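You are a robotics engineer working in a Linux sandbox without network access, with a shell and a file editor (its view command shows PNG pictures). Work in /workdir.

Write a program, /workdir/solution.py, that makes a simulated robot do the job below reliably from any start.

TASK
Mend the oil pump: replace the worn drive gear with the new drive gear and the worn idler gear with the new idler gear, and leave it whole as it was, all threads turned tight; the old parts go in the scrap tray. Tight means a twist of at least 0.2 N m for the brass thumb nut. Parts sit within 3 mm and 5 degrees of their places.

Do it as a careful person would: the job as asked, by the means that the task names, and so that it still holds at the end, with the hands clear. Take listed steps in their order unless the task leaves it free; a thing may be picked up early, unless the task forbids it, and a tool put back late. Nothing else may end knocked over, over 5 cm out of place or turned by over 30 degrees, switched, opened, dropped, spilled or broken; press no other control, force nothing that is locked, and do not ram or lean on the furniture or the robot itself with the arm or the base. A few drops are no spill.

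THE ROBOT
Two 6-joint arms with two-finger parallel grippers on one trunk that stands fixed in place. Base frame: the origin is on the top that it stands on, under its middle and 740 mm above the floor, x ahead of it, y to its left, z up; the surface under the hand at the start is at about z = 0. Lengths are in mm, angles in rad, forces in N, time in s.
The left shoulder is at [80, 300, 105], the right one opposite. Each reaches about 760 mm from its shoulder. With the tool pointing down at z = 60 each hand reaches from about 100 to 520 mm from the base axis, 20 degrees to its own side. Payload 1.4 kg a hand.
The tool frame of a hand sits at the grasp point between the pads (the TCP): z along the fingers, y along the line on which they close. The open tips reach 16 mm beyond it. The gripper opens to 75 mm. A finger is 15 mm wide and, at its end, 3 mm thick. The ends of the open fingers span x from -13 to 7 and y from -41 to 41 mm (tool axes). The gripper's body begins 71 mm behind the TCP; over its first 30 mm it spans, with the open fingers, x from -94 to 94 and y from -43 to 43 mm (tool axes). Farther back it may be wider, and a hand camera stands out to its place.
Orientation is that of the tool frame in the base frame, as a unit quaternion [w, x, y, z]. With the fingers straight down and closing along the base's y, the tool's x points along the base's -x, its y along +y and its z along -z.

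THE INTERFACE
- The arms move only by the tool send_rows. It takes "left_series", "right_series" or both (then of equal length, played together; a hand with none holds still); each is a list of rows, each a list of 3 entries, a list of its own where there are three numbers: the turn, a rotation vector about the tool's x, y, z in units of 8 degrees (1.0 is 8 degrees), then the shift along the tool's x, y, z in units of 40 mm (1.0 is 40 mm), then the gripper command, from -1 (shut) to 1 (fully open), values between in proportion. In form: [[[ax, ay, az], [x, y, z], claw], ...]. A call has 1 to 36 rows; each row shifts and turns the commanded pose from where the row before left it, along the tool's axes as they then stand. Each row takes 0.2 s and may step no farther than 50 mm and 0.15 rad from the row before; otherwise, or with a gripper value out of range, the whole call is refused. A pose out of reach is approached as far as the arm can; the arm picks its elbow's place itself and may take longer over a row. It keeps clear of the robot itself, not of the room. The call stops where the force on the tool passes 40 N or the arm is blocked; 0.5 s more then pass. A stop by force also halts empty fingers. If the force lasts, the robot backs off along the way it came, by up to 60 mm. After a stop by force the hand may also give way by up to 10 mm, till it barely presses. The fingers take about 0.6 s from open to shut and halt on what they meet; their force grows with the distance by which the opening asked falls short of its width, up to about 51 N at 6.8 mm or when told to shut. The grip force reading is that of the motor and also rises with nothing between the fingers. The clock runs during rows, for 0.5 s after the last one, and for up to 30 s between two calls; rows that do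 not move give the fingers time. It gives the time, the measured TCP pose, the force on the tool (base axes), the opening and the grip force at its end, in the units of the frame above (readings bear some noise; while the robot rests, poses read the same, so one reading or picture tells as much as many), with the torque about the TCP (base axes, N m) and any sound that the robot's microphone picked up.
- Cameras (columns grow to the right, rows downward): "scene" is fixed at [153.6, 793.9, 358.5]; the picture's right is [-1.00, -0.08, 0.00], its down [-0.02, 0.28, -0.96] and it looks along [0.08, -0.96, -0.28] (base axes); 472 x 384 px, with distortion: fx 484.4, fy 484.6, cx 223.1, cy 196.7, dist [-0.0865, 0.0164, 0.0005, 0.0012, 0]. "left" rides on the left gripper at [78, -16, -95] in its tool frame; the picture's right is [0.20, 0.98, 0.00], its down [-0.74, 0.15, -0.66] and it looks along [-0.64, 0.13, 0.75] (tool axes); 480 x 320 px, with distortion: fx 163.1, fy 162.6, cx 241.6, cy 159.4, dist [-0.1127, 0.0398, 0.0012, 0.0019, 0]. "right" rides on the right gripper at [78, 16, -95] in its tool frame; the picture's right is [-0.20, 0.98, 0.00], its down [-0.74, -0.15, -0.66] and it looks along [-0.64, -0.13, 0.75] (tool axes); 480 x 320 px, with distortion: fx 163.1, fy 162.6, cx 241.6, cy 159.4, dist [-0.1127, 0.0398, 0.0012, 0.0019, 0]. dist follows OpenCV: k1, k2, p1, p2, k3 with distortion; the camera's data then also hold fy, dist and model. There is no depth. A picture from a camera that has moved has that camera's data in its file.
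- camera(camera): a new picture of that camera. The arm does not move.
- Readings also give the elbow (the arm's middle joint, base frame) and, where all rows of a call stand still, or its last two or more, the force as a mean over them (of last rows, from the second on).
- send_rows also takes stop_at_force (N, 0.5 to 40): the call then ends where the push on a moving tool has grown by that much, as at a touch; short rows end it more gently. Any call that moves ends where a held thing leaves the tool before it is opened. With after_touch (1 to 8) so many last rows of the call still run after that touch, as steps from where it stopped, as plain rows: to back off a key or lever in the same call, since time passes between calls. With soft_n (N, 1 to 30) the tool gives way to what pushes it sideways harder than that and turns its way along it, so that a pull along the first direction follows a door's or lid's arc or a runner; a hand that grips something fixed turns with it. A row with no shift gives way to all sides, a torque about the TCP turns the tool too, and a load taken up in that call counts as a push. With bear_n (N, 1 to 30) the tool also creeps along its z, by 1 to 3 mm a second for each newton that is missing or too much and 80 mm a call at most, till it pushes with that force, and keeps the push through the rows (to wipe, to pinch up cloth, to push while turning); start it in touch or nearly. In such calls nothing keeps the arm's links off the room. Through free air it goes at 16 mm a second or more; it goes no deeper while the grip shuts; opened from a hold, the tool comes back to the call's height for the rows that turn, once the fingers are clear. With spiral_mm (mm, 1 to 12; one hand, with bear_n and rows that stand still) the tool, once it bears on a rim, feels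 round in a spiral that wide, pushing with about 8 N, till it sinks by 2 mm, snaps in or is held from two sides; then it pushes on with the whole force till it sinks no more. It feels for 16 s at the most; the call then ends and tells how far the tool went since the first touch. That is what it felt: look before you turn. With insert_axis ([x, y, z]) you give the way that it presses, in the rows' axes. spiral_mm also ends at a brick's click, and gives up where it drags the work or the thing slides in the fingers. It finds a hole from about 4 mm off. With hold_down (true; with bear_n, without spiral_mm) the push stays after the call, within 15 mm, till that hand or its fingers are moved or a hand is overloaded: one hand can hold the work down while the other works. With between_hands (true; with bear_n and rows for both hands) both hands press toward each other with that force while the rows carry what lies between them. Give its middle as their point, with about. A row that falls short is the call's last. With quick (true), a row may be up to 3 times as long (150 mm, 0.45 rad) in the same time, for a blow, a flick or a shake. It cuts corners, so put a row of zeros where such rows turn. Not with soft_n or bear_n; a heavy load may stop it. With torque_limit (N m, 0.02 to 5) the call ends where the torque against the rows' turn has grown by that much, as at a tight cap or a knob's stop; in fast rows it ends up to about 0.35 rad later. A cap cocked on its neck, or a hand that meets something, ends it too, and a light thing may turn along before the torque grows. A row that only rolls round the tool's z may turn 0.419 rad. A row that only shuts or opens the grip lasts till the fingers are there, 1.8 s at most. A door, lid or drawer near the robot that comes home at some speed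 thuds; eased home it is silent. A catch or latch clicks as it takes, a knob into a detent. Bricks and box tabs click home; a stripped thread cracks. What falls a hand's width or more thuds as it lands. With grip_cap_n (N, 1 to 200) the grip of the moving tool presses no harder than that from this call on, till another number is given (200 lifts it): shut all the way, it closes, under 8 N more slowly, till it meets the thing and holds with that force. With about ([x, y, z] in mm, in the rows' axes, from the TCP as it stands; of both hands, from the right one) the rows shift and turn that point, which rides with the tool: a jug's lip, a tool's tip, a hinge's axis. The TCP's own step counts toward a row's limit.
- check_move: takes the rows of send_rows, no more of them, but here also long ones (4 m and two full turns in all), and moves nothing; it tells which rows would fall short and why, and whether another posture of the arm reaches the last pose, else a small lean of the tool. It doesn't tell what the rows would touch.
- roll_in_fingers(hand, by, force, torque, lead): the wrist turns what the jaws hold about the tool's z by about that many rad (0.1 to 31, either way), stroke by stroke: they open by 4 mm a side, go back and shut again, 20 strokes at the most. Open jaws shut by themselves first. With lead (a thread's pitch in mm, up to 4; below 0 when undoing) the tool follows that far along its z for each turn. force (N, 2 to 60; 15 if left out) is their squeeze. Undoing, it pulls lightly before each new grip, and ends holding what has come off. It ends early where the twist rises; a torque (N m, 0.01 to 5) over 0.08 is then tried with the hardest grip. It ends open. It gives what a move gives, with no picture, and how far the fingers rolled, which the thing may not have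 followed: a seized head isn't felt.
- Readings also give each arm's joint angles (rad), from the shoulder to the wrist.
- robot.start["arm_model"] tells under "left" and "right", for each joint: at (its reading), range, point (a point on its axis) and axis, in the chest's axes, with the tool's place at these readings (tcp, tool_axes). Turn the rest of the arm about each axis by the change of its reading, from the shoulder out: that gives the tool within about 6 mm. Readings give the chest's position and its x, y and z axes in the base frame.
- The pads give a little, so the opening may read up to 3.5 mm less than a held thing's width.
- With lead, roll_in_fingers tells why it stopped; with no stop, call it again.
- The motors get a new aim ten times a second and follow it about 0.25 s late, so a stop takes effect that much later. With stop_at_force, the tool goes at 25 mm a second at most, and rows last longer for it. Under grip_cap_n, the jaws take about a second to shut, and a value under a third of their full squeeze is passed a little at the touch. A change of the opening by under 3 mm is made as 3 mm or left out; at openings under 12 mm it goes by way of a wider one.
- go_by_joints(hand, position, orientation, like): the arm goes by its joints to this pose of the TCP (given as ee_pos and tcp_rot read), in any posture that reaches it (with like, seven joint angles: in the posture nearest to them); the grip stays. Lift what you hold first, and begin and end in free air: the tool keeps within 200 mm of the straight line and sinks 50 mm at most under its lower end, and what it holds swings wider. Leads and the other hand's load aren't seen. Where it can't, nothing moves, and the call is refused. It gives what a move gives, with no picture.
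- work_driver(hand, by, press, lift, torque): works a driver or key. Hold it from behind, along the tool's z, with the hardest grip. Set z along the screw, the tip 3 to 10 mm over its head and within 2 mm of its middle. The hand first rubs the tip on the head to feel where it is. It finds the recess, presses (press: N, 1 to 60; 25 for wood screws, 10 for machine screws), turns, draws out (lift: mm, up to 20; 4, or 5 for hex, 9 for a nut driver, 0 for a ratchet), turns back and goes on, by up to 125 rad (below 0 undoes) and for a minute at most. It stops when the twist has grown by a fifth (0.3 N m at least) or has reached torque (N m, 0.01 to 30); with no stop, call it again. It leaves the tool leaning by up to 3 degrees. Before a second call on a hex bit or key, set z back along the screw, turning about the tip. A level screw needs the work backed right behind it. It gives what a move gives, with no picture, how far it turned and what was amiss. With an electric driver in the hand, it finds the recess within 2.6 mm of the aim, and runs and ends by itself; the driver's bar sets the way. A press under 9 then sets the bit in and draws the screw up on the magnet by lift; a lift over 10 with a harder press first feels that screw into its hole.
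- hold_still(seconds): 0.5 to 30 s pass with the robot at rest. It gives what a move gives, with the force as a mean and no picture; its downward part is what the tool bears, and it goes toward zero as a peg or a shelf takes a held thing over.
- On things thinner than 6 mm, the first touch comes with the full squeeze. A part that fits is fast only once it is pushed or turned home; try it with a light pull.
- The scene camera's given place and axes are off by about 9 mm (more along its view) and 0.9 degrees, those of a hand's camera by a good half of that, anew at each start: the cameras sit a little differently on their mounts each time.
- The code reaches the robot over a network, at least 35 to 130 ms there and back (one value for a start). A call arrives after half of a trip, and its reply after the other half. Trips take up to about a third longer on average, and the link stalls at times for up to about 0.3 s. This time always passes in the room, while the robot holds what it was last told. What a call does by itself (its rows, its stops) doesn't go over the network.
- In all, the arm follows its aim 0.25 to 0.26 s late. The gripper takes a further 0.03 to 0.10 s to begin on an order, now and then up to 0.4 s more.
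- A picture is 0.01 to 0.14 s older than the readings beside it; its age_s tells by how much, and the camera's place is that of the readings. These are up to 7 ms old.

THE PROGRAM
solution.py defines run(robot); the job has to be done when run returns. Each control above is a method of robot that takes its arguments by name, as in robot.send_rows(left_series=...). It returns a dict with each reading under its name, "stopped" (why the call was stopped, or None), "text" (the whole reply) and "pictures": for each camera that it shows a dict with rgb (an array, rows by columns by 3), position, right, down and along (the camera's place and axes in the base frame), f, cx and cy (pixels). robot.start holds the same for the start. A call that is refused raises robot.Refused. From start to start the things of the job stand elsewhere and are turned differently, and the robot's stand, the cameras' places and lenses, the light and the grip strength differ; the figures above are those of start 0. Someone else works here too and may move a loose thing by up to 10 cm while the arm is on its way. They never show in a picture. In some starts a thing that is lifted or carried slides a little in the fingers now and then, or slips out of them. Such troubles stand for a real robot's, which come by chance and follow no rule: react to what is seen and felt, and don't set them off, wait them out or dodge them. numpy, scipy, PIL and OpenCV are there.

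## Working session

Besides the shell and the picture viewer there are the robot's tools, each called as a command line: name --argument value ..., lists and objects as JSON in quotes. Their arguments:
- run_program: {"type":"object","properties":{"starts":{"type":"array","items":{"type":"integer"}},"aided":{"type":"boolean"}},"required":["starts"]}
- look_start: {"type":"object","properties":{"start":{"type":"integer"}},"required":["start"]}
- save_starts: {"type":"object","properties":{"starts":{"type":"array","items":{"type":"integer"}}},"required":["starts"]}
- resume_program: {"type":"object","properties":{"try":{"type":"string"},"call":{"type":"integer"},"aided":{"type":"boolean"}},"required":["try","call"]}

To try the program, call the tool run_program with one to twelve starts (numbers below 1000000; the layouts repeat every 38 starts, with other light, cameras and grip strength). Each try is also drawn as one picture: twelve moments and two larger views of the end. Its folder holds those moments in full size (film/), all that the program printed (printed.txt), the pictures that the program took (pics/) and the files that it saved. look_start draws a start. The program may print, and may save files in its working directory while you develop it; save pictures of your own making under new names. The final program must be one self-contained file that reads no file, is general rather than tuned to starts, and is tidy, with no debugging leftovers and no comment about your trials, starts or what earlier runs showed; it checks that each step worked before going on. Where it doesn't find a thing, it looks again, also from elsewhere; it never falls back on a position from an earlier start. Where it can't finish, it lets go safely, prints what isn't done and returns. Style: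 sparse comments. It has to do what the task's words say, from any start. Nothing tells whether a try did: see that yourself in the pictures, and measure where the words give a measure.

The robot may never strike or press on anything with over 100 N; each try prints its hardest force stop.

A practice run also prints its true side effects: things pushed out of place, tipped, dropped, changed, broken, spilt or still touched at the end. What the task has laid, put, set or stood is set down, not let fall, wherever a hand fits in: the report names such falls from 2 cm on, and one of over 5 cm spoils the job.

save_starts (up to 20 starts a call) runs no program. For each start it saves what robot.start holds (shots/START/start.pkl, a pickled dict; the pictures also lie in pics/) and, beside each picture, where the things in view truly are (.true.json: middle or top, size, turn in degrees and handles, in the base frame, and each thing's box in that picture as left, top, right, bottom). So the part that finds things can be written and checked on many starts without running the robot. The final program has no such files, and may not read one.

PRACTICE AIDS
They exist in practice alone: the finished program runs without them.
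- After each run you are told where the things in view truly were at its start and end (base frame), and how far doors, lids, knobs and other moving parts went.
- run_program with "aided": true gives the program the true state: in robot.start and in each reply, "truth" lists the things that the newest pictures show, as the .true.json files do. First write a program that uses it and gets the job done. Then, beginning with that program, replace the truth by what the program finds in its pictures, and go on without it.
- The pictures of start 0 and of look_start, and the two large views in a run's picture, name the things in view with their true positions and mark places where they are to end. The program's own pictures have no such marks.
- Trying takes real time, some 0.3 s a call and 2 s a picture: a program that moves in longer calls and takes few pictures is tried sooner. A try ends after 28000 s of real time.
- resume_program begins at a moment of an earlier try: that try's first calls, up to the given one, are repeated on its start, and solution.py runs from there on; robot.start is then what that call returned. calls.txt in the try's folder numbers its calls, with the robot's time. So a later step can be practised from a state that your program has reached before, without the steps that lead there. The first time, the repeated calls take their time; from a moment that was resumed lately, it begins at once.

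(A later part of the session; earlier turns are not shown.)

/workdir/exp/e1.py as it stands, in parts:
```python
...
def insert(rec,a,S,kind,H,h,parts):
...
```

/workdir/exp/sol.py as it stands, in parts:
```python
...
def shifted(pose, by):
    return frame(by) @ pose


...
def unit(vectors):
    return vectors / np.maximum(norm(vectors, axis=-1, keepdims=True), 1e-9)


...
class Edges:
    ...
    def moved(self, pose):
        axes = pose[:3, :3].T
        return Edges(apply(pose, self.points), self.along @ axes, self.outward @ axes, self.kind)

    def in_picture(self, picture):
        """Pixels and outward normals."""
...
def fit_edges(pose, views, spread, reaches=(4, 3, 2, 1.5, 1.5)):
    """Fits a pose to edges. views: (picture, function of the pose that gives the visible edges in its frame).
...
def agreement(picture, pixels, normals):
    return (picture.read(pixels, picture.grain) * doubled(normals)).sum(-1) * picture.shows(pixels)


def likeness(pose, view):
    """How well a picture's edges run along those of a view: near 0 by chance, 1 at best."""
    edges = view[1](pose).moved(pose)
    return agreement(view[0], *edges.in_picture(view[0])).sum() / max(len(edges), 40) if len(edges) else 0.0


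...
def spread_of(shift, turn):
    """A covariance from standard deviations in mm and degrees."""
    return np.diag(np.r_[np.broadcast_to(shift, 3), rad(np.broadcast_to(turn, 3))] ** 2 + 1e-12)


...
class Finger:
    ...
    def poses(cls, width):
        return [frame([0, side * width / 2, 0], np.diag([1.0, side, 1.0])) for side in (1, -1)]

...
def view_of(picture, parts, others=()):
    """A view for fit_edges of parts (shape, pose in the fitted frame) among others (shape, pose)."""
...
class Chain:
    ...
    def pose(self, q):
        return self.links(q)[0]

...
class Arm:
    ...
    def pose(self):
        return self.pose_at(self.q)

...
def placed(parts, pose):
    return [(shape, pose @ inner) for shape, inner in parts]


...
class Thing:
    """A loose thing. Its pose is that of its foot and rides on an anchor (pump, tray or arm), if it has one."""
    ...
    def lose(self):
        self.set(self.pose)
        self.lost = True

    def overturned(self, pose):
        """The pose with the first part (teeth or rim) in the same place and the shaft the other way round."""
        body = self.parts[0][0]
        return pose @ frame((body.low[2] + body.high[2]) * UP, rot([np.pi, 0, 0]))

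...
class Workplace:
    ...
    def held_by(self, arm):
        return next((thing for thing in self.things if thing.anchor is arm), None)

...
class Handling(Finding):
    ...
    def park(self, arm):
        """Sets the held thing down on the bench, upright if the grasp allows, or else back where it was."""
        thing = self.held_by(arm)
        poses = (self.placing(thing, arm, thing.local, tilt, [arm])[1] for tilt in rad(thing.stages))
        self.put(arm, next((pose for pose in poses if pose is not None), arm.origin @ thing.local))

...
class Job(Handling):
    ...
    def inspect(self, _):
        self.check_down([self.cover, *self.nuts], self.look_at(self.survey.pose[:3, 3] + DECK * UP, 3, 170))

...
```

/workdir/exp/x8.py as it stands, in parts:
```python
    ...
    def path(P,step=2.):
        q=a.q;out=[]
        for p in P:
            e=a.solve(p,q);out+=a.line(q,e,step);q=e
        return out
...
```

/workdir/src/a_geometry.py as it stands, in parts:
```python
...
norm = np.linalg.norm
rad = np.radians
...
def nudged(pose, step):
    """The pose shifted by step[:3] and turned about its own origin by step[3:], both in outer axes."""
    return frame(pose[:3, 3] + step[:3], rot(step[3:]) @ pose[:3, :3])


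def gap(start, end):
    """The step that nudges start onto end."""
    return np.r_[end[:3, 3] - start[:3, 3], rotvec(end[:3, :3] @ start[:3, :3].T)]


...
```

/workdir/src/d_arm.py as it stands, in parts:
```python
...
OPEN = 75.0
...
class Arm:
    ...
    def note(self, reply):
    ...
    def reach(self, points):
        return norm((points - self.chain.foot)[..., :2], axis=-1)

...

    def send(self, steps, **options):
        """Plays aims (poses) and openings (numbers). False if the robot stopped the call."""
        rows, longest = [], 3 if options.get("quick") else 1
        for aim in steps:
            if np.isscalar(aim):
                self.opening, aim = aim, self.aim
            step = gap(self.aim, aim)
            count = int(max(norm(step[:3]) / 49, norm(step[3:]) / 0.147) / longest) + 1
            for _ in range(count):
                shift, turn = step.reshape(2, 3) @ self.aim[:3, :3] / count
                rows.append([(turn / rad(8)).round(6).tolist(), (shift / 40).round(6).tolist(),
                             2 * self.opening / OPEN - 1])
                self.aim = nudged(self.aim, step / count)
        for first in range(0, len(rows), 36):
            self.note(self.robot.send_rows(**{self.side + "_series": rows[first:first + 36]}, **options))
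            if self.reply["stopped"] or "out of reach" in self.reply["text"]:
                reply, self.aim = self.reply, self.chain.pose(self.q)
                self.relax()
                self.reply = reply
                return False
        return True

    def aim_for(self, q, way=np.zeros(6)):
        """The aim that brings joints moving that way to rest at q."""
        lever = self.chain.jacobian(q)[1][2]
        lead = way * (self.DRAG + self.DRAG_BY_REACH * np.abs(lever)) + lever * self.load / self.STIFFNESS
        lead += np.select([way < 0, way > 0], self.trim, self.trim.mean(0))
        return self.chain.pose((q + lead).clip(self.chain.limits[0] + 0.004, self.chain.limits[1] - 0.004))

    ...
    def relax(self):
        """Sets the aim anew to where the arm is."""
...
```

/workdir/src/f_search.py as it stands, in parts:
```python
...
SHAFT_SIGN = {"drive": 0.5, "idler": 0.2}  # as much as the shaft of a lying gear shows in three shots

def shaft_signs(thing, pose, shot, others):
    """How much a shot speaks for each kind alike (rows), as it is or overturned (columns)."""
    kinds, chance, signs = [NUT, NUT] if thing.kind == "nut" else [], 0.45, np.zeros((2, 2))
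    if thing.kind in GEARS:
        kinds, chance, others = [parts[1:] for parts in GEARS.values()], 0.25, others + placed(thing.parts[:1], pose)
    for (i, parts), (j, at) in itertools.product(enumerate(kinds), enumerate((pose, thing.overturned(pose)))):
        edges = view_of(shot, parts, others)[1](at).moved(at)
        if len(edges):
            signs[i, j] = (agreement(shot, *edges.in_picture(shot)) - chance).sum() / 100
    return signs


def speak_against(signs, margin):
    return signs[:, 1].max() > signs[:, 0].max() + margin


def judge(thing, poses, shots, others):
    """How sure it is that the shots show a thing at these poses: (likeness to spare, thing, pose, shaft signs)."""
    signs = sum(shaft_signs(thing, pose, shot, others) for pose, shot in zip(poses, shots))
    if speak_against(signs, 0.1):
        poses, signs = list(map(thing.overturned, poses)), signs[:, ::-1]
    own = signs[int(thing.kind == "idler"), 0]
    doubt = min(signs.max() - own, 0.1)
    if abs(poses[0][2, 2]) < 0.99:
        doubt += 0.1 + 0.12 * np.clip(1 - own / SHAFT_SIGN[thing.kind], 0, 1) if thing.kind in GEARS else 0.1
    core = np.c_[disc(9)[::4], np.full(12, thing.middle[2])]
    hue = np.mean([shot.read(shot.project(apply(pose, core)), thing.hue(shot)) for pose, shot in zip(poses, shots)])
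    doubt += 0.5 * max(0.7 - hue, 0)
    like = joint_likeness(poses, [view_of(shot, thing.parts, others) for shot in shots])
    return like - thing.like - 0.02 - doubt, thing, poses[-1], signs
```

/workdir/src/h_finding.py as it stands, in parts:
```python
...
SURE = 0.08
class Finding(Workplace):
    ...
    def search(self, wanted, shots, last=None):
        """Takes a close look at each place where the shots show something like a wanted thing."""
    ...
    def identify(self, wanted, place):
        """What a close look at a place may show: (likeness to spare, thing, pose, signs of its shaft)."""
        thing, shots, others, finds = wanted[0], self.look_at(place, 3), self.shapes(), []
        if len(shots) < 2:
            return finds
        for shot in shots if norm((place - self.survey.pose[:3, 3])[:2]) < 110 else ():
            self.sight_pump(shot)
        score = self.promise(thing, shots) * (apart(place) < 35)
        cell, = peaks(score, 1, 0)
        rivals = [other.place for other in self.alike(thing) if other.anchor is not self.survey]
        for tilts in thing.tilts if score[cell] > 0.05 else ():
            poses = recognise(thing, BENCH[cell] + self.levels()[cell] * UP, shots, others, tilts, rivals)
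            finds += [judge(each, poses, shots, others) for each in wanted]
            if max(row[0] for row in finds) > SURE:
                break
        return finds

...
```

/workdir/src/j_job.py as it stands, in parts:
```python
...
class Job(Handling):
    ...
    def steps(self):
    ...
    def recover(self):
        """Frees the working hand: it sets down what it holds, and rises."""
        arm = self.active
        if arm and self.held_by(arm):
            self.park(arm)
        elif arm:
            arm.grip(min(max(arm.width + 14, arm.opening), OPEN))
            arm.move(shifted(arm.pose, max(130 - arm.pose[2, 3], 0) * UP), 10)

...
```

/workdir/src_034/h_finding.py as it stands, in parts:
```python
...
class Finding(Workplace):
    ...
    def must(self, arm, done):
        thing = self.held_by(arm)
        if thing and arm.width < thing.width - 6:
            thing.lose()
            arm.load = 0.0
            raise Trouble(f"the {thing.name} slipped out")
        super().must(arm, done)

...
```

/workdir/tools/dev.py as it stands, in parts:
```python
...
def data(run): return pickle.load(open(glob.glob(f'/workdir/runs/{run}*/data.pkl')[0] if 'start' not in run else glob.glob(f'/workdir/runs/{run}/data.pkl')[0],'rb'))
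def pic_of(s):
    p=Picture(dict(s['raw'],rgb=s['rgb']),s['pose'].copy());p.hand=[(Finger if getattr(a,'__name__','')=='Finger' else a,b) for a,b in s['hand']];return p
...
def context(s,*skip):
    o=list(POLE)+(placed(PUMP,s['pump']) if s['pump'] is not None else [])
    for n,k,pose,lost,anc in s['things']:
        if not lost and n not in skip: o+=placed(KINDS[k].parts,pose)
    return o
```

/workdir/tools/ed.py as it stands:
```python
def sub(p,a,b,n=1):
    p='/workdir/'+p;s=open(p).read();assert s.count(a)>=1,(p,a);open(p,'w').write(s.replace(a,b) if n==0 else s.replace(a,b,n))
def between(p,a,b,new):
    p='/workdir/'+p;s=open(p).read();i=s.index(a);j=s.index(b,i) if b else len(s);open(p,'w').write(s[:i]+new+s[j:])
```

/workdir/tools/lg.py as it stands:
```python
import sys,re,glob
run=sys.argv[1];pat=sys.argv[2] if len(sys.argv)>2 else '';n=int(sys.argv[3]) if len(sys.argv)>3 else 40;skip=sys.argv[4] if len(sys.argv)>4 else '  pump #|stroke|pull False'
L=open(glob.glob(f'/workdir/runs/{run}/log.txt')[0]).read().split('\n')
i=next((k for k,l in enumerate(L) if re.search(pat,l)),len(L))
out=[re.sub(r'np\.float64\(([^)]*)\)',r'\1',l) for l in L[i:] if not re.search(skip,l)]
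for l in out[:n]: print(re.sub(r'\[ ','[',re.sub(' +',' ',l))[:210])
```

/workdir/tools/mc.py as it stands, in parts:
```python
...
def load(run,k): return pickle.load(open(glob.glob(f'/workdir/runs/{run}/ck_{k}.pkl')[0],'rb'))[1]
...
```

```bash
cd /workdir && cat > /tmp/v.py <<'E'
import sys;sys.path.insert(0,'/workdir/tools')
from dev import *
C=pickle.load(open('/workdir/exp/nuts.pkl','rb'))
J=pickle.load(open('/workdir/exp/nuts_j.pkl','rb'))
nut=Thing('n','nut',yellow)
def feats(p,pose,others):
    if pose[2,2]<0: pose=nut.overturned(pose)
    v=view_of(p,NUT,others);out=[]
    for guess in (pose,nut.overturned(pose)):
        best=(-9,None)
        for dz in (0,-3,3):
            q=fit_edges(shifted(guess,dz*UP),[v],spread_of(2.5,2),(3,2,1.5,1.5)).pose
            best=max(best,(likeness(q,v),q),key=by_score)
        out.append(best)
    q=out[1][1]
    e=view_of(p,NUT[1:],list(others)+placed(NUT[:1],q))[1](q).moved(q)
    a=agreement(p,*e.in_picture(p)) if len(e) else np.zeros(1)
    return out[0][0],out[1][0],a.mean(),len(e),np.degrees(np.arcsin(unit(p.eye-q[:3,3])[2]))
R=[]
for c in C:
    if c['kind']=='judge' or 30<c['truth'][0]<150: continue
    s=c['shots'][0];p=pic_of(s);o=context(s,'thumb nut')
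    if len(view_of(p,NUT,o)[1](c['pose']))<40: continue
    R.append((c['kind'],c['run'],c['i'],c['truth'][0]>90,*feats(p,c['pose'],o)))
for c in J:
    if 30<c['truth'][0]<150 or max(np.mean([likeness(q,view_of(pic_of(s),NUT)) for q,s in zip(f,c['shots'])]) for f in c['fits'])<.5: continue
    o=context(c['shots'][-1],'thumb nut')
    for s,q in zip(c['shots'],c['fits'][0]):
        p=pic_of(s)
        if len(view_of(p,NUT,o)[1](q))<40: continue
        R.append(('judge',c['run'],c['i'],c['truth'][0]>90,*feats(p,q,o)))
pickle.dump(R,open('/tmp/R.pkl','wb'))
for kind in ('judge','sight','held'):
    for down in (False,True):
        A=np.array([r[4:] for r in R if r[0]==kind and r[3]==down])
        print(kind,down,len(A),'diff',np.percentile(A[:,0]-A[:,1],[0,2,10,50,90,98,100]),'shank',np.percentile(A[:,2],[0,2,10,50,90,98,100]))
for r in R:
    if r[3] or r[4]-r[5]<.12 or r[6]>.45: print(r[:4],np.array(r[4:]))
E
python3 /tmp/v.py
```

```text
judge False 78 diff [0.18 0.2  0.22 0.27 0.35 0.37 0.37] shank [0.06 0.09 0.24 0.38 0.58 0.62 0.63]
judge True 32 diff [-0.13 -0.12 -0.11 -0.01  0.11  0.21  0.21] shank [0.11 0.16 0.28 0.5  0.68 0.72 0.74]
sight False 251 diff [-0.13 -0.03  0.26  0.34  0.41  0.43  0.48] shank [-0.03  0.12  0.23  0.37  0.48  0.52  0.58]
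sight True 10 diff [-0.34 -0.32 -0.27 -0.15  0.08  0.11  0.12] shank [-0.08 -0.03  0.16  0.61  0.65  0.69  0.7 ]
held False 266 diff [0.13 0.17 0.22 0.33 0.41 0.45 0.5 ] shank [0.17 0.23 0.29 0.38 0.46 0.5  0.53]
held True 5 diff [-0.38 -0.37 -0.33  0.01  0.09  0.09  0.09] shank [0.39 0.4  0.42 0.47 0.81 0.81 0.81]
('held', '033_start12', 27, False) [ 0.92  0.55  0.5  47.   52.06]
('held', '033_start25', 80, False) [ 0.87  0.51  0.45 46.   49.99]
('held', '033_start25', 84, False) [ 0.79  0.54  0.46 47.   51.11]
('sight', '033_start27', 41, False) [ 0.95  0.58  0.45 44.   57.87]
('sight', '033_start3', 28, False) [ 0.92  0.61  0.47 44.   59.84]
('sight', '033_start3', 34, False) [ 0.95  0.63  0.52 44.   58.37]
('held', '033_start4', 31, False) [ 0.82  0.55  0.47 44.   50.36]
('sight', '033_start4', 32, False) [ 0.96  0.65  0.5  42.   58.55]
('sight', '033_start4', 233, False) [ 0.96  0.63  0.45 42.   59.54]
('sight', '033_start4', 264, True) [ 0.33  0.37 -0.08 36.   60.62]
('sight', '033_start4', 365, True) [ 0.44  0.51  0.19 35.   60.92]
('sight', '033_start8', 30, False) [ 0.97  0.65  0.49 43.   58.16]
('sight', '033_start8', 77, False) [ 0.96  0.66  0.49 43.   58.95]
('sight', '033_start8', 78, False) [ 0.97  0.63  0.5  48.   55.23]
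('held', '033_start8', 80, False) [ 0.88  0.54  0.46 51.   49.01]
('held', '033_start8', 82, False) [ 0.91  0.53  0.46 46.   48.23]
('sight', '033_start8', 83, False) [ 0.96  0.65  0.48 43.   59.85]
('sight', '033_start8', 84, False) [ 0.96  0.64  0.47 48.   55.43]
('held', '033_start8', 86, False) [ 0.88  0.54  0.53 44.   48.54]
('held', '033_start8', 87, False) [ 0.83  0.53  0.47 45.   47.73]
('sight', '034_start12', 30, False) [ 0.96  0.67  0.49 43.   59.93]
('held', '034_start3', 137, False) [ 0.76  0.58  0.49 46.   49.77]
('held', '034_start3', 145, False) [ 0.84  0.52  0.48 46.   48.9 ]
('sight', '037_start11', 214, True) [ 0.89  0.76  0.42 47.   71.31]
('sight', '037_start11', 215, True) [ 0.83  0.75  0.43 61.   68.92]
('sight', '037_start11', 220, True) [ 0.67  0.83  0.63 50.   23.02]
('sight', '037_start11', 221, True) [ 0.54  0.78  0.64 41.   15.38]
('sight', '037_start11', 222, True) [ 0.42  0.68  0.7  39.    5.14]
('held', '037_start11', 223, True) [ 0.42  0.68  0.81 47.    5.47]
('sight', '037_start11', 244, False) [ 0.24  0.16 -0.03 58.   22.23]
('sight', '037_start11', 252, False) [ 0.21  0.28  0.28 45.   22.67]
('sight', '037_start11', 265, False) [ 0.22  0.21  0.01 60.   22.6 ]
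('sight', '037_start11', 273, False) [ 0.26  0.26  0.15 42.   23.69]
('sight', '037_start11', 281, False) [ 0.14  0.19  0.29 43.   22.83]
('sight', '037_start14', 115, False) [ 0.95  0.62  0.47 46.   57.15]
('held', '037_start28', 28, False) [ 0.88  0.54  0.48 55.   52.45]
('held', '037_start28', 29, False) [ 0.91  0.57  0.46 46.   53.17]
('sight', '037_start28', 30, False) [ 0.96  0.65  0.48 43.   60.37]
('held', '037_start7', 38, False) [ 0.9   0.57  0.5  45.   51.33]
('sight', '037_start7', 39, False) [ 0.96  0.68  0.46 46.   59.34]
('sight', '037_start7', 97, False) [ 0.94  0.61  0.52 45.   49.81]
('sight', '037_start7', 105, False) [ 0.09  0.16  0.25 60.   22.41]
('sight', '037_start7', 115, False) [ 0.34  0.39  0.38 48.   20.93]
('sight', '037_start7', 125, False) [ 0.12  0.15  0.2  58.   24.17]
('sight', '037_start7', 127, False) [ 0.69  0.44  0.58 60.    9.01]
('sight', '037_start7', 135, False) [ 0.32  0.45  0.39 61.   21.74]
('sight', '037_start7', 145, False) [ 0.1   0.09  0.11 44.   23.92]
('held', '038_start6', 31, False) [ 0.78  0.5   0.47 46.   51.17]
('held', '038_start6', 45, False) [ 0.92  0.53  0.46 45.   47.7 ]
('held', '039_start11', 37, False) [ 0.86  0.51  0.5  45.   49.51]
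('sight', '039_start11', 188, False) [ 0.95  0.66  0.52 46.   49.09]
('held', '039_start11', 191, False) [ 0.83  0.52  0.53 46.   49.  ]
('sight', '039_start11', 201, False) [ 0.96  0.63  0.45 41.   58.36]
('sight', '039_start11', 203, False) [ 0.96  0.62  0.45 46.   49.44]
('held', '039_start20', 58, False) [ 0.75  0.58  0.45 46.   51.79]
('held', '039_start20', 108, False) [ 0.8   0.52  0.47 47.   50.59]
('held', '039_start20', 109, False) [ 0.83  0.52  0.45 51.   50.32]
('sight', '039_start20', 111, False) [ 0.94  0.63  0.45 49.   56.82]
('sight', '039_start20', 112, False) [ 0.94  0.6   0.47 48.   50.42]
('held', '039_start22', 35, False) [ 0.74  0.57  0.46 46.   49.  ]
('held', '039_start22', 40, False) [ 0.79  0.52  0.45 46.   47.42]
('sight', '039_start22', 42, False) [ 0.96  0.63  0.52 44.   56.17]
('sight', '039_start22', 95, False) [ 0.97  0.66  0.48 43.   58.27]
('held', '039_start22', 100, False) [ 0.85  0.51  0.45 45.   47.09]
('held', '039_start28', 28, False) [ 0.88  0.55  0.48 46.   52.54]
('sight', '039_start28', 30, False) [ 0.94  0.69  0.5  43.   60.91]
('sight', '039_start28', 92, False) [ 0.69  0.58  0.42 43.   12.62]
('sight', '039_start28', 93, False) [ 0.73  0.51  0.47 57.    6.64]
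('sight', '039_start28', 107, False) [ 0.96  0.66  0.49 42.   61.74]
('sight', '039_start28', 108, False) [ 0.95  0.68  0.52 44.   57.49]
('sight', '039_start28', 138, False) [ 0.96  0.63  0.51 46.   60.73]
('sight', '039_start28', 139, False) [ 0.94  0.64  0.49 46.   56.79]
('sight', '039_start28', 161, False) [ 0.96  0.48  0.51 45.   61.22]
('sight', '039_start28', 163, False) [ 0.93  0.62  0.47 45.   50.9 ]
('held', '039_start7', 34, False) [ 0.92  0.54  0.46 46.   50.39]
('sight', '039_start7', 80, False) [ 0.96  0.67  0.46 52.   59.21]
('sight', '039_start7', 85, False) [ 0.8   0.5   0.47 48.    6.73]
('held', '039_start7', 98, False) [ 0.92  0.59  0.48 46.   46.61]
('sight', '039_start7', 105, False) [ 0.95  0.63  0.47 45.   49.7 ]
('sight', '039_start7', 117, False) [ 0.96  0.68  0.54 45.   55.22]
('held', '040_start21', 28, False) [ 0.78  0.54  0.46 50.   49.84]
('held', '041_start23', 28, False) [ 0.89  0.52  0.48 44.   49.02]
('held', '041_start23', 29, False) [ 0.89  0.54  0.46 45.   49.45]
('sight', '041_start23', 81, False) [ 0.97  0.64  0.45 44.   59.15]
('sight', '041_start23', 88, False) [ 0.93  0.64  0.53 42.   55.83]
('sight', '041_start26', 94, False) [ 0.89  0.62  0.5  45.   47.54]
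('sight', '041_start29', 30, False) [ 0.96  0.65  0.48 46.   56.2 ]
('sight', '041_start29', 88, False) [ 0.97  0.66  0.55 43.   57.88]
('held', '041_start30', 28, False) [ 0.9   0.56  0.51 46.   49.14]
('sight', '041_start30', 30, False) [ 0.95  0.65  0.5  47.   58.34]
('held', '041_start30', 35, False) [ 0.91  0.54  0.45 55.   50.  ]
('sight', '041_start30', 80, False) [ 0.96  0.67  0.46 44.   59.33]
('held', '041_start30', 83, False) [ 0.89  0.56  0.5  46.   49.02]
('held', '041_start30', 85, False) [ 0.85  0.5   0.45 46.   47.82]
('sight', '041_start30', 86, False) [ 0.96  0.66  0.53 42.   58.23]
('sight', '041_start30', 88, False) [ 0.96  0.59  0.46 46.   48.68]
('held', '041_start30', 89, False) [ 0.81  0.61  0.45 44.   48.54]
('sight', '041_start32', 36, False) [ 0.95  0.64  0.51 46.   57.47]
('held', '041_start32', 41, False) [ 0.69  0.55  0.45 53.   51.88]
('sight', '041_start32', 87, False) [ 0.96  0.64  0.48 43.   54.39]
('sight', '041_start32', 99, True) [ 0.61  0.81  0.64 47.   21.63]
('sight', '041_start32', 100, True) [ 0.56  0.71  0.62 59.   14.62]
('sight', '041_start32', 101, True) [ 0.3   0.64  0.61 58.    4.66]
('held', '041_start32', 102, True) [ 0.38  0.76  0.81 41.    4.92]
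('held', '041_start32', 149, True) [ 0.69  0.59  0.39 61.   50.72]
('held', '041_start32', 150, True) [ 0.61  0.6   0.47 55.   59.63]
('held', '041_start32', 151, True) [ 0.69  0.6   0.46 53.   48.9 ]
('sight', '041_start32', 153, False) [ 0.95  0.65  0.51 41.   56.53]
('sight', '041_start33', 30, False) [ 0.95  0.64  0.5  42.   56.65]
('held', '041_start33', 102, False) [ 0.81  0.52  0.47 45.   46.95]
('held', '041_start36', 32, False) [ 0.83  0.55  0.47 46.   52.41]
('sight', '041_start36', 91, False) [ 0.94  0.61  0.45 45.   57.08]
('sight', '041_start36', 97, False) [ 0.93  0.64  0.45 43.   56.53]
('held', '041_start36', 100, False) [ 0.93  0.54  0.48 45.   50.14]
('judge', '035_start12', 37, True) [ 0.6   0.74  0.61 35.   44.06]
('judge', '035_start12', 37, True) [ 0.65  0.75  0.66 38.   60.26]
('judge', '035_start12', 37, True) [ 0.51  0.63  0.46 46.   44.22]
('judge', '035_start12', 75, True) [ 0.67  0.66  0.46 49.   41.78]
('judge', '035_start12', 75, True) [ 0.68  0.72  0.5  47.   58.73]
('judge', '035_start12', 75, True) [ 0.54  0.55  0.3  26.   43.37]
('judge', '035_start12', 81, True) [ 0.68  0.69  0.49 46.   48.13]
('judge', '035_start12', 81, True) [ 0.53  0.53  0.37 43.   43.03]
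('judge', '035_start12', 81, True) [ 0.76  0.75  0.55 43.   62.21]
('judge', '035_start12', 89, True) [ 0.48  0.36  0.4  54.   44.13]
('judge', '035_start12', 89, True) [ 0.67  0.78  0.68 39.   61.94]
('judge', '035_start12', 133, True) [ 0.21  0.15  0.11 44.   43.73]
('judge', '035_start12', 133, True) [ 0.65  0.7   0.49 37.   58.59]
('judge', '035_start12', 133, True) [ 0.46  0.48  0.19 24.   43.74]
('judge', '035_start12', 144, True) [ 0.45  0.35  0.38 48.   44.26]
('judge', '035_start12', 144, True) [ 0.67  0.71  0.5  52.   60.9 ]
('judge', '035_start12', 144, True) [ 0.53  0.59  0.4  48.   45.31]
('judge', '037_start11', 101, True) [ 0.91  0.85  0.63 39.   65.1 ]
('judge', '037_start11', 101, True) [ 0.85  0.87  0.67 37.   65.2 ]
('judge', '037_start11', 101, True) [ 0.86  0.88  0.74 37.   63.72]
('judge', '037_start11', 138, True) [ 0.88  0.85  0.61 39.   64.45]
('judge', '037_start11', 138, True) [ 0.89  0.82  0.53 41.   64.41]
('judge', '037_start11', 138, True) [ 0.91  0.83  0.54 39.   64.2 ]
('judge', '037_start11', 243, False) [ 0.96  0.72  0.54 42.   65.  ]
('judge', '037_start11', 243, False) [ 0.96  0.7   0.54 41.   63.88]
('judge', '037_start11', 243, False) [ 0.96  0.73  0.61 39.   64.36]
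('judge', '037_start11', 251, False) [ 0.96  0.7   0.54 44.   64.59]
('judge', '037_start11', 251, False) [ 0.91  0.71  0.49 37.   63.93]
('judge', '037_start11', 251, False) [ 0.97  0.71  0.58 47.   64.56]
('judge', '037_start11', 264, False) [ 0.96  0.69  0.54 38.   64.89]
('judge', '037_start11', 264, False) [ 0.96  0.72  0.56 41.   64.01]
('judge', '037_start11', 264, False) [ 0.97  0.74  0.58 39.   64.55]
('judge', '037_start11', 272, False) [ 0.97  0.71  0.56 43.   64.77]
('judge', '037_start11', 272, False) [ 0.96  0.69  0.51 49.   63.9 ]
('judge', '037_start11', 272, False) [ 0.96  0.69  0.54 54.   64.54]
('judge', '037_start11', 280, False) [ 0.97  0.73  0.58 41.   64.71]
('judge', '037_start11', 280, False) [ 0.95  0.69  0.58 35.   63.88]
('judge', '037_start11', 280, False) [ 0.97  0.72  0.56 43.   64.23]
('judge', '037_start7', 104, False) [ 0.96  0.75  0.63 36.   65.04]
('judge', '037_start7', 104, False) [ 0.93  0.76  0.53 38.   64.19]
('judge', '037_start7', 104, False) [ 0.96  0.72  0.58 36.   64.2 ]
('judge', '037_start7', 114, False) [ 0.96  0.68  0.5  54.   64.64]
('judge', '037_start7', 114, False) [ 0.95  0.74  0.56 40.   64.73]
('judge', '037_start7', 124, False) [ 0.96  0.74  0.63 38.   64.98]
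('judge', '037_start7', 124, False) [ 0.96  0.75  0.53 36.   64.56]
('judge', '037_start7', 124, False) [ 0.96  0.72  0.55 42.   64.67]
('judge', '037_start7', 134, False) [ 0.96  0.75  0.62 38.   64.87]
('judge', '037_start7', 134, False) [ 0.95  0.69  0.5  50.   64.17]
('judge', '037_start7', 134, False) [ 0.9   0.7   0.47 52.   64.49]
('judge', '037_start7', 144, False) [ 0.96  0.74  0.59 37.   64.77]
('judge', '037_start7', 144, False) [ 0.92  0.73  0.54 46.   64.25]
('judge', '037_start7', 144, False) [ 0.97  0.73  0.55 38.   64.35]
('judge', '038_start18', 37, True) [ 0.75  0.78  0.54 40.   46.32]
('judge', '038_start18', 37, True) [ 0.7   0.81  0.7  38.   46.86]
('judge', '038_start18', 37, True) [ 0.78  0.82  0.55 35.   46.79]
('judge', '038_start21', 40, True) [ 0.95  0.74  0.28 43.   84.64]
('judge', '038_start21', 40, True) [ 0.95  0.74  0.27 44.   84.37]
('judge', '038_start21', 40, True) [ 0.81  0.7   0.51 37.   34.96]
('judge', '041_start32', 98, True) [ 0.8   0.88  0.71 33.   48.43]
('judge', '041_start32', 98, True) [ 0.78  0.73  0.47 49.   48.44]
('judge', '041_start32', 98, True) [ 0.8   0.77  0.5  48.   47.67]
```

```bash
cd /workdir && python3 tools/lg.py 041_start30 "STEP screw" 75 "  pump #|strokes|sight|held #" | cut -c1-150; grep -h "inspect" runs/03[5-9]*/log.txt runs/04*/log.txt | awk '{ $1=$2=$3=""; print }' | tr -d '[]' | awk '$2<500{print $1,$5}' | sort -k2 -n | awk '{a[NR]=$0} END{for(i=1;i<=4;i++)print a[i]; print "..",NR; for(i=NR-3;i<=NR;i++)print a[i]}'
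```

```text
[335 622] STEP screw a thumb nut tight
[335 622] choose thumb nut ('right', 1.18, 0.0, 27.0, 0, 0) 0.5s
[344 633] closed thumb nut 26.4 [1.5 0.5 -1.1]
[355 648] press [-0.6 -0.1 4.8 0.1 -0. 26. ] [-1.8 0.6 7.8]
[357 656] press [-0.3 -1.3 4.2 -0.4 0.1 -179.3] [-2.5 0.6 -10.2]
[357 656] pull False 110.6 [-2.5 0.6 -10.2]
[358 656] stroke end 0.02 [-0.2 0.6 -2.7] grip 53.1 26.3 z 94.3 T[270.0, -38.0] z94.0 y157.0 t0
[360 664] stroke end 0.05 [1.1 1. 0.1] grip 32.1 27.2 z 93.6 T[270.0, -38.0] z93.0 y-40.0 t0
[362 671] stroke end 0.09 [0.6 1.4 0.1] grip 31.1 26.5 z 92.9 T[270.0, -38.0] z93.0 y125.0 t0
[364 679] stroke end 0.06 [-0.4 1.3 0.8] grip 30.6 26.9 z 92.1 T[270.0, -38.0] z92.0 y-76.0 t0
[366 687] stroke end 0.05 [-0.2 1.3 0.2] grip 30.6 26.8 z 91.4 T[270.0, -38.0] z91.0 y89.0 t0
[368 694] stroke end 0.05 [0.3 1.9 0.1] grip 34.6 26.6 z 90.7 T[270.0, -38.0] z91.0 y-111.0 t0
[370 702] stroke end 0.03 [-0.4 0. 0. ] grip 31.7 27.1 z 90.0 T[270.0, -38.0] z90.0 y49.0 t0
[372 709] stroke end 0.06 [0.8 2.2 0.5] grip 30.5 26.7 z 89.3 T[270.0, -38.0] z89.0 y-148.0 t0
[374 717] stroke end 0.07 [0.8 1. 0.2] grip 31.5 26.9 z 88.6 T[270.0, -38.0] z89.0 y12.0 t0
[376 725] stroke end 0.03 [-0.1 -0.8 0. ] grip 32.4 27.1 z 87.8 T[270.0, -38.0] z88.0 y174.0 t0
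[378 732] stroke end 0.26 [-0.3 1.5 1.1] grip 35.8 27.4 z 87.2 T[270.0, -38.0] z87.0 y-8.0 t0
[383 739] tighten True [0.07, -0.08, 0.03, -0.07, 0.26, -0.5, 0.3, 0.53, 0.06, 0.04]
[383 739] STEP screw a thumb nut tight
[383 739] choose thumb nut ('right', 1.18, 0.0, 27.0, 0, 0) 0.6s
[392 750] closed thumb nut 26.9 [0.8 0.2 -1. ]
[409 774] press [-1.3 0.6 5. 0.3 -0.5 6. ] [0.3 1.8 5.8]
[411 781] press [-1.9 -0.5 4.6 0.3 0.1 161.3] [-2.6 1.4 -16.3]
[411 781] pull False 111.0 [-2.6 1.4 -16.3]
[412 782] stroke end -0.01 [0.3 0.2 -2.8] grip 53.1 26.8 z 94.3 T[270.0, -162.0] z94.0 y-177.0 t0
[414 789] stroke end 0.04 [0.6 1.6 -0.9] grip 31.7 26.6 z 93.6 T[270.0, -162.0] z94.0 y-12.0 t0
[416 797] stroke end 0.06 [0.7 0.5 -0.4] grip 31.2 26.9 z 92.9 T[270.0, -162.0] z93.0 y146.0 t0
[418 805] stroke end 0.05 [1.2 0.9 -0.2] grip 32.1 27.1 z 92.1 T[270.0, -162.0] z92.0 y-54.0 t0
[420 812] stroke end 0.03 [1.8 1.3 -0.5] grip 31.7 26.6 z 91.4 T[270.0, -162.0] z91.0 y105.0 t0
[422 820] stroke end 0.03 [1.3 1.9 1.1] grip 31.5 26.8 z 90.7 T[270.0, -162.0] z91.0 y-97.0 t0
[424 827] stroke end 0.03 [0.9 2.6 -0.4] grip 32.0 27.1 z 90.0 T[270.0, -162.0] z90.0 y64.0 t0
[426 835] stroke end 0.09 [1.6 1.3 0.2] grip 31.3 26.6 z 89.3 T[270.0, -162.0] z89.0 y-136.0 t0
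[428 842] stroke end 0.07 [0.6 0.5 0.3] grip 31.1 26.9 z 88.6 T[270.0, -162.0] z89.0 y25.0 t0
[430 850] stroke end 0.03 [1.6 1.1 0.2] grip 31.2 26.9 z 87.8 T[270.0, -162.0] z88.0 y-173.0 t0
[432 858] stroke end 0.18 [3.4 -1. -0.3] grip 33.4 26.8 z 87.2 T[270.0, -162.0] z87.0 y15.0 t0
[434 865] stroke end 0.18 [3.7 -1.8 0.3] grip 31.9 26.9 z 87.2 T[270.0, -162.0] z87.0 y14.0 t0
[436 872] stroke end 0.14 [3.2 -1.8 2.1] grip 31.6 26.9 z 87.2 T[270.0, -162.0] z87.0 y14.0 t0
[438 880] stroke end 0.16 [2.9 -0.7 0. ] grip 31.9 26.9 z 87.2 T[270.0, -162.0] z87.0 y13.0 t0
[440 887] stroke end 0.2 [3.7 -0.7 0.6] grip 30.9 26.9 z 87.2 T[270.0, -162.0] z87.0 y13.0 t0
[442 895] stroke end 0.2 [4.8 -0.6 0.4] grip 29.4 26.7 z 87.2 T[270.0, -162.0] z87.0 y12.0 t0
[444 902] PRINT Trying to screw a thumb nut tight: the nut does not come tight
[455 914] closed thumb nut 26.3 [0.1 -0.5 0.3]
[455 914] stroke end -0.01 [1.3 0.9 -0.2] grip 52.5 26.3 z 87.2 T[270.0, -162.0] z87.0 y12.0 t0
[457 922] stroke end 0.26 [2.6 -1.8 -0.7] grip 33.0 26.9 z 87.2 T[270.0, -162.0] z87.0 y12.0 t0
[461 928] tighten True [-0.01, -0.01, -0.2, 0.26, -0.18, 0.52, 0.03, 0.05]
[461 928] STEP see that the pump is whole
[470 942] inspect 0.70 1300 [0.1 -0.6 1. 0.2 -0.1 0.5]
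[470 942] inspect 0.81 226 [0.1 0. -0.1 0. -0.3 0. ]
[470 942] inspect 0.83 274 [0. 0.2 0.4 -0.2 -0.1 0. ]
[470 942] STEP clear the hands
[473 951] PRINT The pump is mended.

0.76 -5.2
0.74 -0.7
0.76 -0.7
0.67 -0.5
.. 45
0.92 0.3
0.60 0.4
0.83 0.4
0.66 0.9
```

```bash
cd /workdir && cat > /tmp/e.py <<'E'
import sys;sys.path.insert(0,'/workdir/tools')
from ed import *
import inspect,ed
print(inspect.getsource(ed))
E
python3 /tmp/e.py; cat > /tmp/v.py <<'E'
import sys;sys.path.insert(0,'/workdir/tools')
from dev import *
C=pickle.load(open('/workdir/exp/nuts.pkl','rb'))
J=pickle.load(open('/workdir/exp/nuts_j.pkl','rb'))
nut=Thing('n','nut',yellow)
def feats(p,pose,others):
    v=view_of(p,NUT,others);out=[]
    pose=fit_edges(pose,[v],spread_of(2.5,2),(3,2,1.5,1.5)).pose
    if likeness(pose,v)<.48: return
    for guess in (pose,nut.overturned(pose)):
        q=fit_edges(guess,[v],spread_of(2.5,2),(3,2,1.5,1.5)).pose
        out.append(likeness(q,v)*(1-.1*q[2,2]))
    return (out[0]-out[1])*(1 if pose[2,2]>0 else -1)
R=[]
for c in C:
    if c['kind']=='judge' or 30<c['truth'][0]<150: continue
    s=c['shots'][0];p=pic_of(s);o=context(s,'thumb nut')
    if len(view_of(p,NUT,o)[1](c['pose']))<40: continue
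    f=feats(p,c['pose'],o)
    if f is not None: R.append((c['kind'],c['run'],c['i'],c['truth'][0]>90,f))
for c in J:
    if 30<c['truth'][0]<150: continue
    o=context(c['shots'][-1],'thumb nut')
    for k in (0,1):
        fs=[feats(pic_of(s),q,o) for s,q in zip(c['shots'],c['fits'][k])]
        fs=[f for f in fs if f is not None]
        if fs: R.append((f'judge{k}',c['run'],c['i'],c['truth'][0]>90,sum(fs)))
for kind in ('judge0','judge1','sight','held'):
    for down in (False,True):
        A=np.array([r[4] for r in R if r[0]==kind and r[3]==down])
        print(kind,down,len(A),np.percentile(A,[0,2,10,50,90,98,100]))
print([r for r in R if (r[4]>-.03 if r[3] else r[4]<.03)])
E
python3 /tmp/v.py
```

```text
def sub(p,a,b,n=1):
    p='/workdir/'+p;s=open(p).read();assert s.count(a)>=1,(p,a);open(p,'w').write(s.replace(a,b) if n==0 else s.replace(a,b,n))
def between(p,a,b,new):
    p='/workdir/'+p;s=open(p).read();i=s.index(a);j=s.index(b,i) if b else len(s);open(p,'w').write(s[:i]+new+s[j:])

judge0 False 26 [0.19 0.2  0.27 0.43 0.63 0.67 0.69]
judge0 True 13 [-0.66 -0.61 -0.46 -0.22  0.23  0.26  0.27]
judge1 False 26 [-0.38 -0.27  0.26  0.44  0.56  0.61  0.63]
judge1 True 14 [-0.72 -0.71 -0.7  -0.52 -0.22 -0.06 -0.01]
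sight False 228 [-0.16  0.04  0.13  0.22  0.28  0.3   0.33]
sight True 8 [-0.53 -0.51 -0.43 -0.34 -0.07 -0.04 -0.03]
held False 260 [0.03 0.06 0.09 0.21 0.31 0.34 0.41]
held True 4 [-0.53 -0.52 -0.46 -0.2  -0.07 -0.06 -0.05]
[('sight', '037_start7', 116, False, np.float64(-0.16114473166951426)), ('sight', '037_start7', 136, False, np.float64(-0.16119535267403418)), ('sight', '039_start28', 92, False, np.float64(0.016458459904448053)), ('sight', '039_start28', 121, False, np.float64(-0.014917952687973246)), ('sight', '039_start28', 143, False, np.float64(-0.1349540608116807)), ('judge0', '035_start12', 78, True, np.float64(0.24325406612531206)), ('judge0', '035_start12', 95, True, np.float64(0.17334458064395303)), ('judge1', '035_start12', 109, False, np.float64(-0.1679909600938952)), ('judge0', '038_start21', 40, True, np.float64(0.26697278860276874)), ('judge1', '038_start21', 40, True, np.float64(-0.013799259322512136)), ('judge1', '040_start24', 38, False, np.float64(-0.3757602152334151))]
```

```bash
cd /workdir && cat > /tmp/e.py <<'E'
import sys;sys.path.insert(0,'/workdir/tools')
from ed import *
between('src/f_search.py','def shaft_signs','def speak_against','''def shaft_signs(thing, pose, shot, others):
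    """How much a shot speaks for each kind alike (rows), as it is or overturned (columns)."""
    signs = np.zeros((2, 2))
    for j, at in enumerate((pose, thing.overturned(pose))):
        if thing.kind == "nut":
            view = view_of(shot, NUT, others)
            at = fit_edges(at, [view], spread_of(2.5, 2), (3, 2, 1.5, 1.5)).pose
            signs[:, j] = likeness(at, view) * (1 - 0.1 * at[2, 2])  # brass on brass shows poorly
        for i, parts in enumerate(GEARS.values() if thing.kind in GEARS else ()):
            edges = view_of(shot, parts[1:], others + placed(parts[:1], pose))[1](at).moved(at)
            if len(edges):
                signs[i, j] = (agreement(shot, *edges.in_picture(shot)) - 0.25).sum() / 100
    return signs


''')
sub('src/f_search.py','''    if abs(poses[0][2, 2]) < 0.99:
        doubt += 0.1 + 0.12 * np.clip(1 - own / SHAFT_SIGN[thing.kind], 0, 1) if thing.kind in GEARS else 0.1
''','''    if abs(poses[0][2, 2]) < 0.99:
        doubt += 0.05 if thing.kind == "nut" else 0.1
        doubt += 0.12 * np.clip(1 - own / SHAFT_SIGN[thing.kind], 0, 1) if thing.kind in GEARS else 0
''')
sub('src/h_finding.py','if max(row[0] for row in finds) > SURE:','if max(row[0] for row in finds) > thing.like / 2:')
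between('src/d_arm.py','    def send(self','    def aim_for','''    def send(self, steps, spare=2, **options):
        """Plays aims (poses) and openings (numbers); spare of them may be out of reach. False if it was stopped."""
        rows, marks, longest = [], [], 3 if options.get("quick") else 1
        for index, aim in enumerate(steps):
            if np.isscalar(aim):
                self.opening, aim = aim, self.aim
            step = gap(self.aim, aim)
            count = int(max(norm(step[:3]) / 49, norm(step[3:]) / 0.147) / longest) + 1
            for _ in range(count):
                shift, turn = step.reshape(2, 3) @ self.aim[:3, :3] / count
                rows.append([(turn / rad(8)).round(6).tolist(), (shift / 40).round(6).tolist(),
                             2 * self.opening / OPEN - 1])
                marks.append((steps[index + 1:], self.opening))
                self.aim = nudged(self.aim, step / count)
        for first in range(0, len(rows), 36):
            reply = self.note(self.robot.send_rows(**{self.side + "_series": rows[first:first + 36]}, **options))
            short = re.search(r"out of reach\\D*(\\d+)", reply["text"])
            if reply["stopped"] or short:
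                self.aim = self.chain.pose(self.q)
                self.relax()
                self.reply = reply
                if reply["stopped"] or not spare:
                    return False
                rest, self.opening = marks[first + int(short[1]) - 1]
                return bool(rest) and self.send(rest, spare - 1, **options)
        return True

''')
sub('src/j_job.py','''            self.park(arm)
        elif arm:''','''            thing = self.held_by(arm)
            self.park(arm)
            thing.lose()
        elif arm:''')
E
grep -n "import" src/a_geometry.py; grep -h "out of reach" runs/03[5-9]*/log.txt runs/04*/log.txt | grep STOP | sed 's/.*\] //' | cut -c1-110 | sed 's/[0-9.]\+/N/g' | sort | uniq -c; python3 - <<'E'
import sys
sys.path[:0]=['/workdir/tools','/workdir/exp']
import pickle,glob,re,collections,sol,harness
c=collections.Counter()
for f in glob.glob('/workdir/runs/039*/data.pkl')+glob.glob('/workdir/runs/041*/data.pkl'):
    for n,name,k,r in pickle.load(open(f,'rb'))['log']:
        for l in r.get('text','').split('\n'):
            if 'reach' in l or 'short' in l: c[re.sub(r'[0-9.]+','N',l)[:200]]+=1
for k,v in c.items(): print(v,k)
E
```

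```text
6:import itertools
7:from collections import namedtuple
8:from contextlib import suppress
9:from functools import cached_property, lru_cache
10:from operator import itemgetter
12:import cv2
13:import numpy as np
14:from scipy.spatial.distance import cdist
15:from scipy.spatial.transform import Rotation
      2 left hand out of reach, approached as far as the arm can: row N (row N: joint N at its end (N is at the shou
      1 left hand out of reach, approached as far as the arm can: row N (row N: joint N at its end (N is at the should
      6 left hand out of reach, approached as far as the arm can: row N (row N: the arm can't take that pose from this
      1 left hand out of reach, approached as far as the arm can: row N (row N: the arm would meet the other arm; sh
      2 left hand out of reach, approached as far as the arm can: row N (row N: the arm would meet the robot's body;
     42 left hand out of reach, approached as far as the arm can: row N (row N: the arm would meet the robot's body; s
      3 right hand out of reach, approached as far as the arm can: row N (row N: joint N at its end (N is at the sho
      1 right hand out of reach, approached as far as the arm can: row N (row N: joint N at its end (N is at the shoul
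      1 right hand out of reach, approached as far as the arm can: row N (row N: the arm would meet the robot's body
      5 right hand out of reach, approached as far as the arm can: row N (row N: the arm would meet the robot's body; 
1 left hand out of reach, approached as far as the arm can: row N (row N: joint N at its end (N is at the shoulder); short by N mm and N rad)
1 right hand out of reach, approached as far as the arm can: row N (row N: joint N at its end (N is at the shoulder); short by N mm and N rad)
6 left hand out of reach, approached as far as the arm can: row N (row N: the arm can't take that pose from this posture; short by N mm and N rad)
1 left hand out of reach, approached as far as the arm can: row N (row N: the arm would meet the robot's body; short by N mm and N rad)
```

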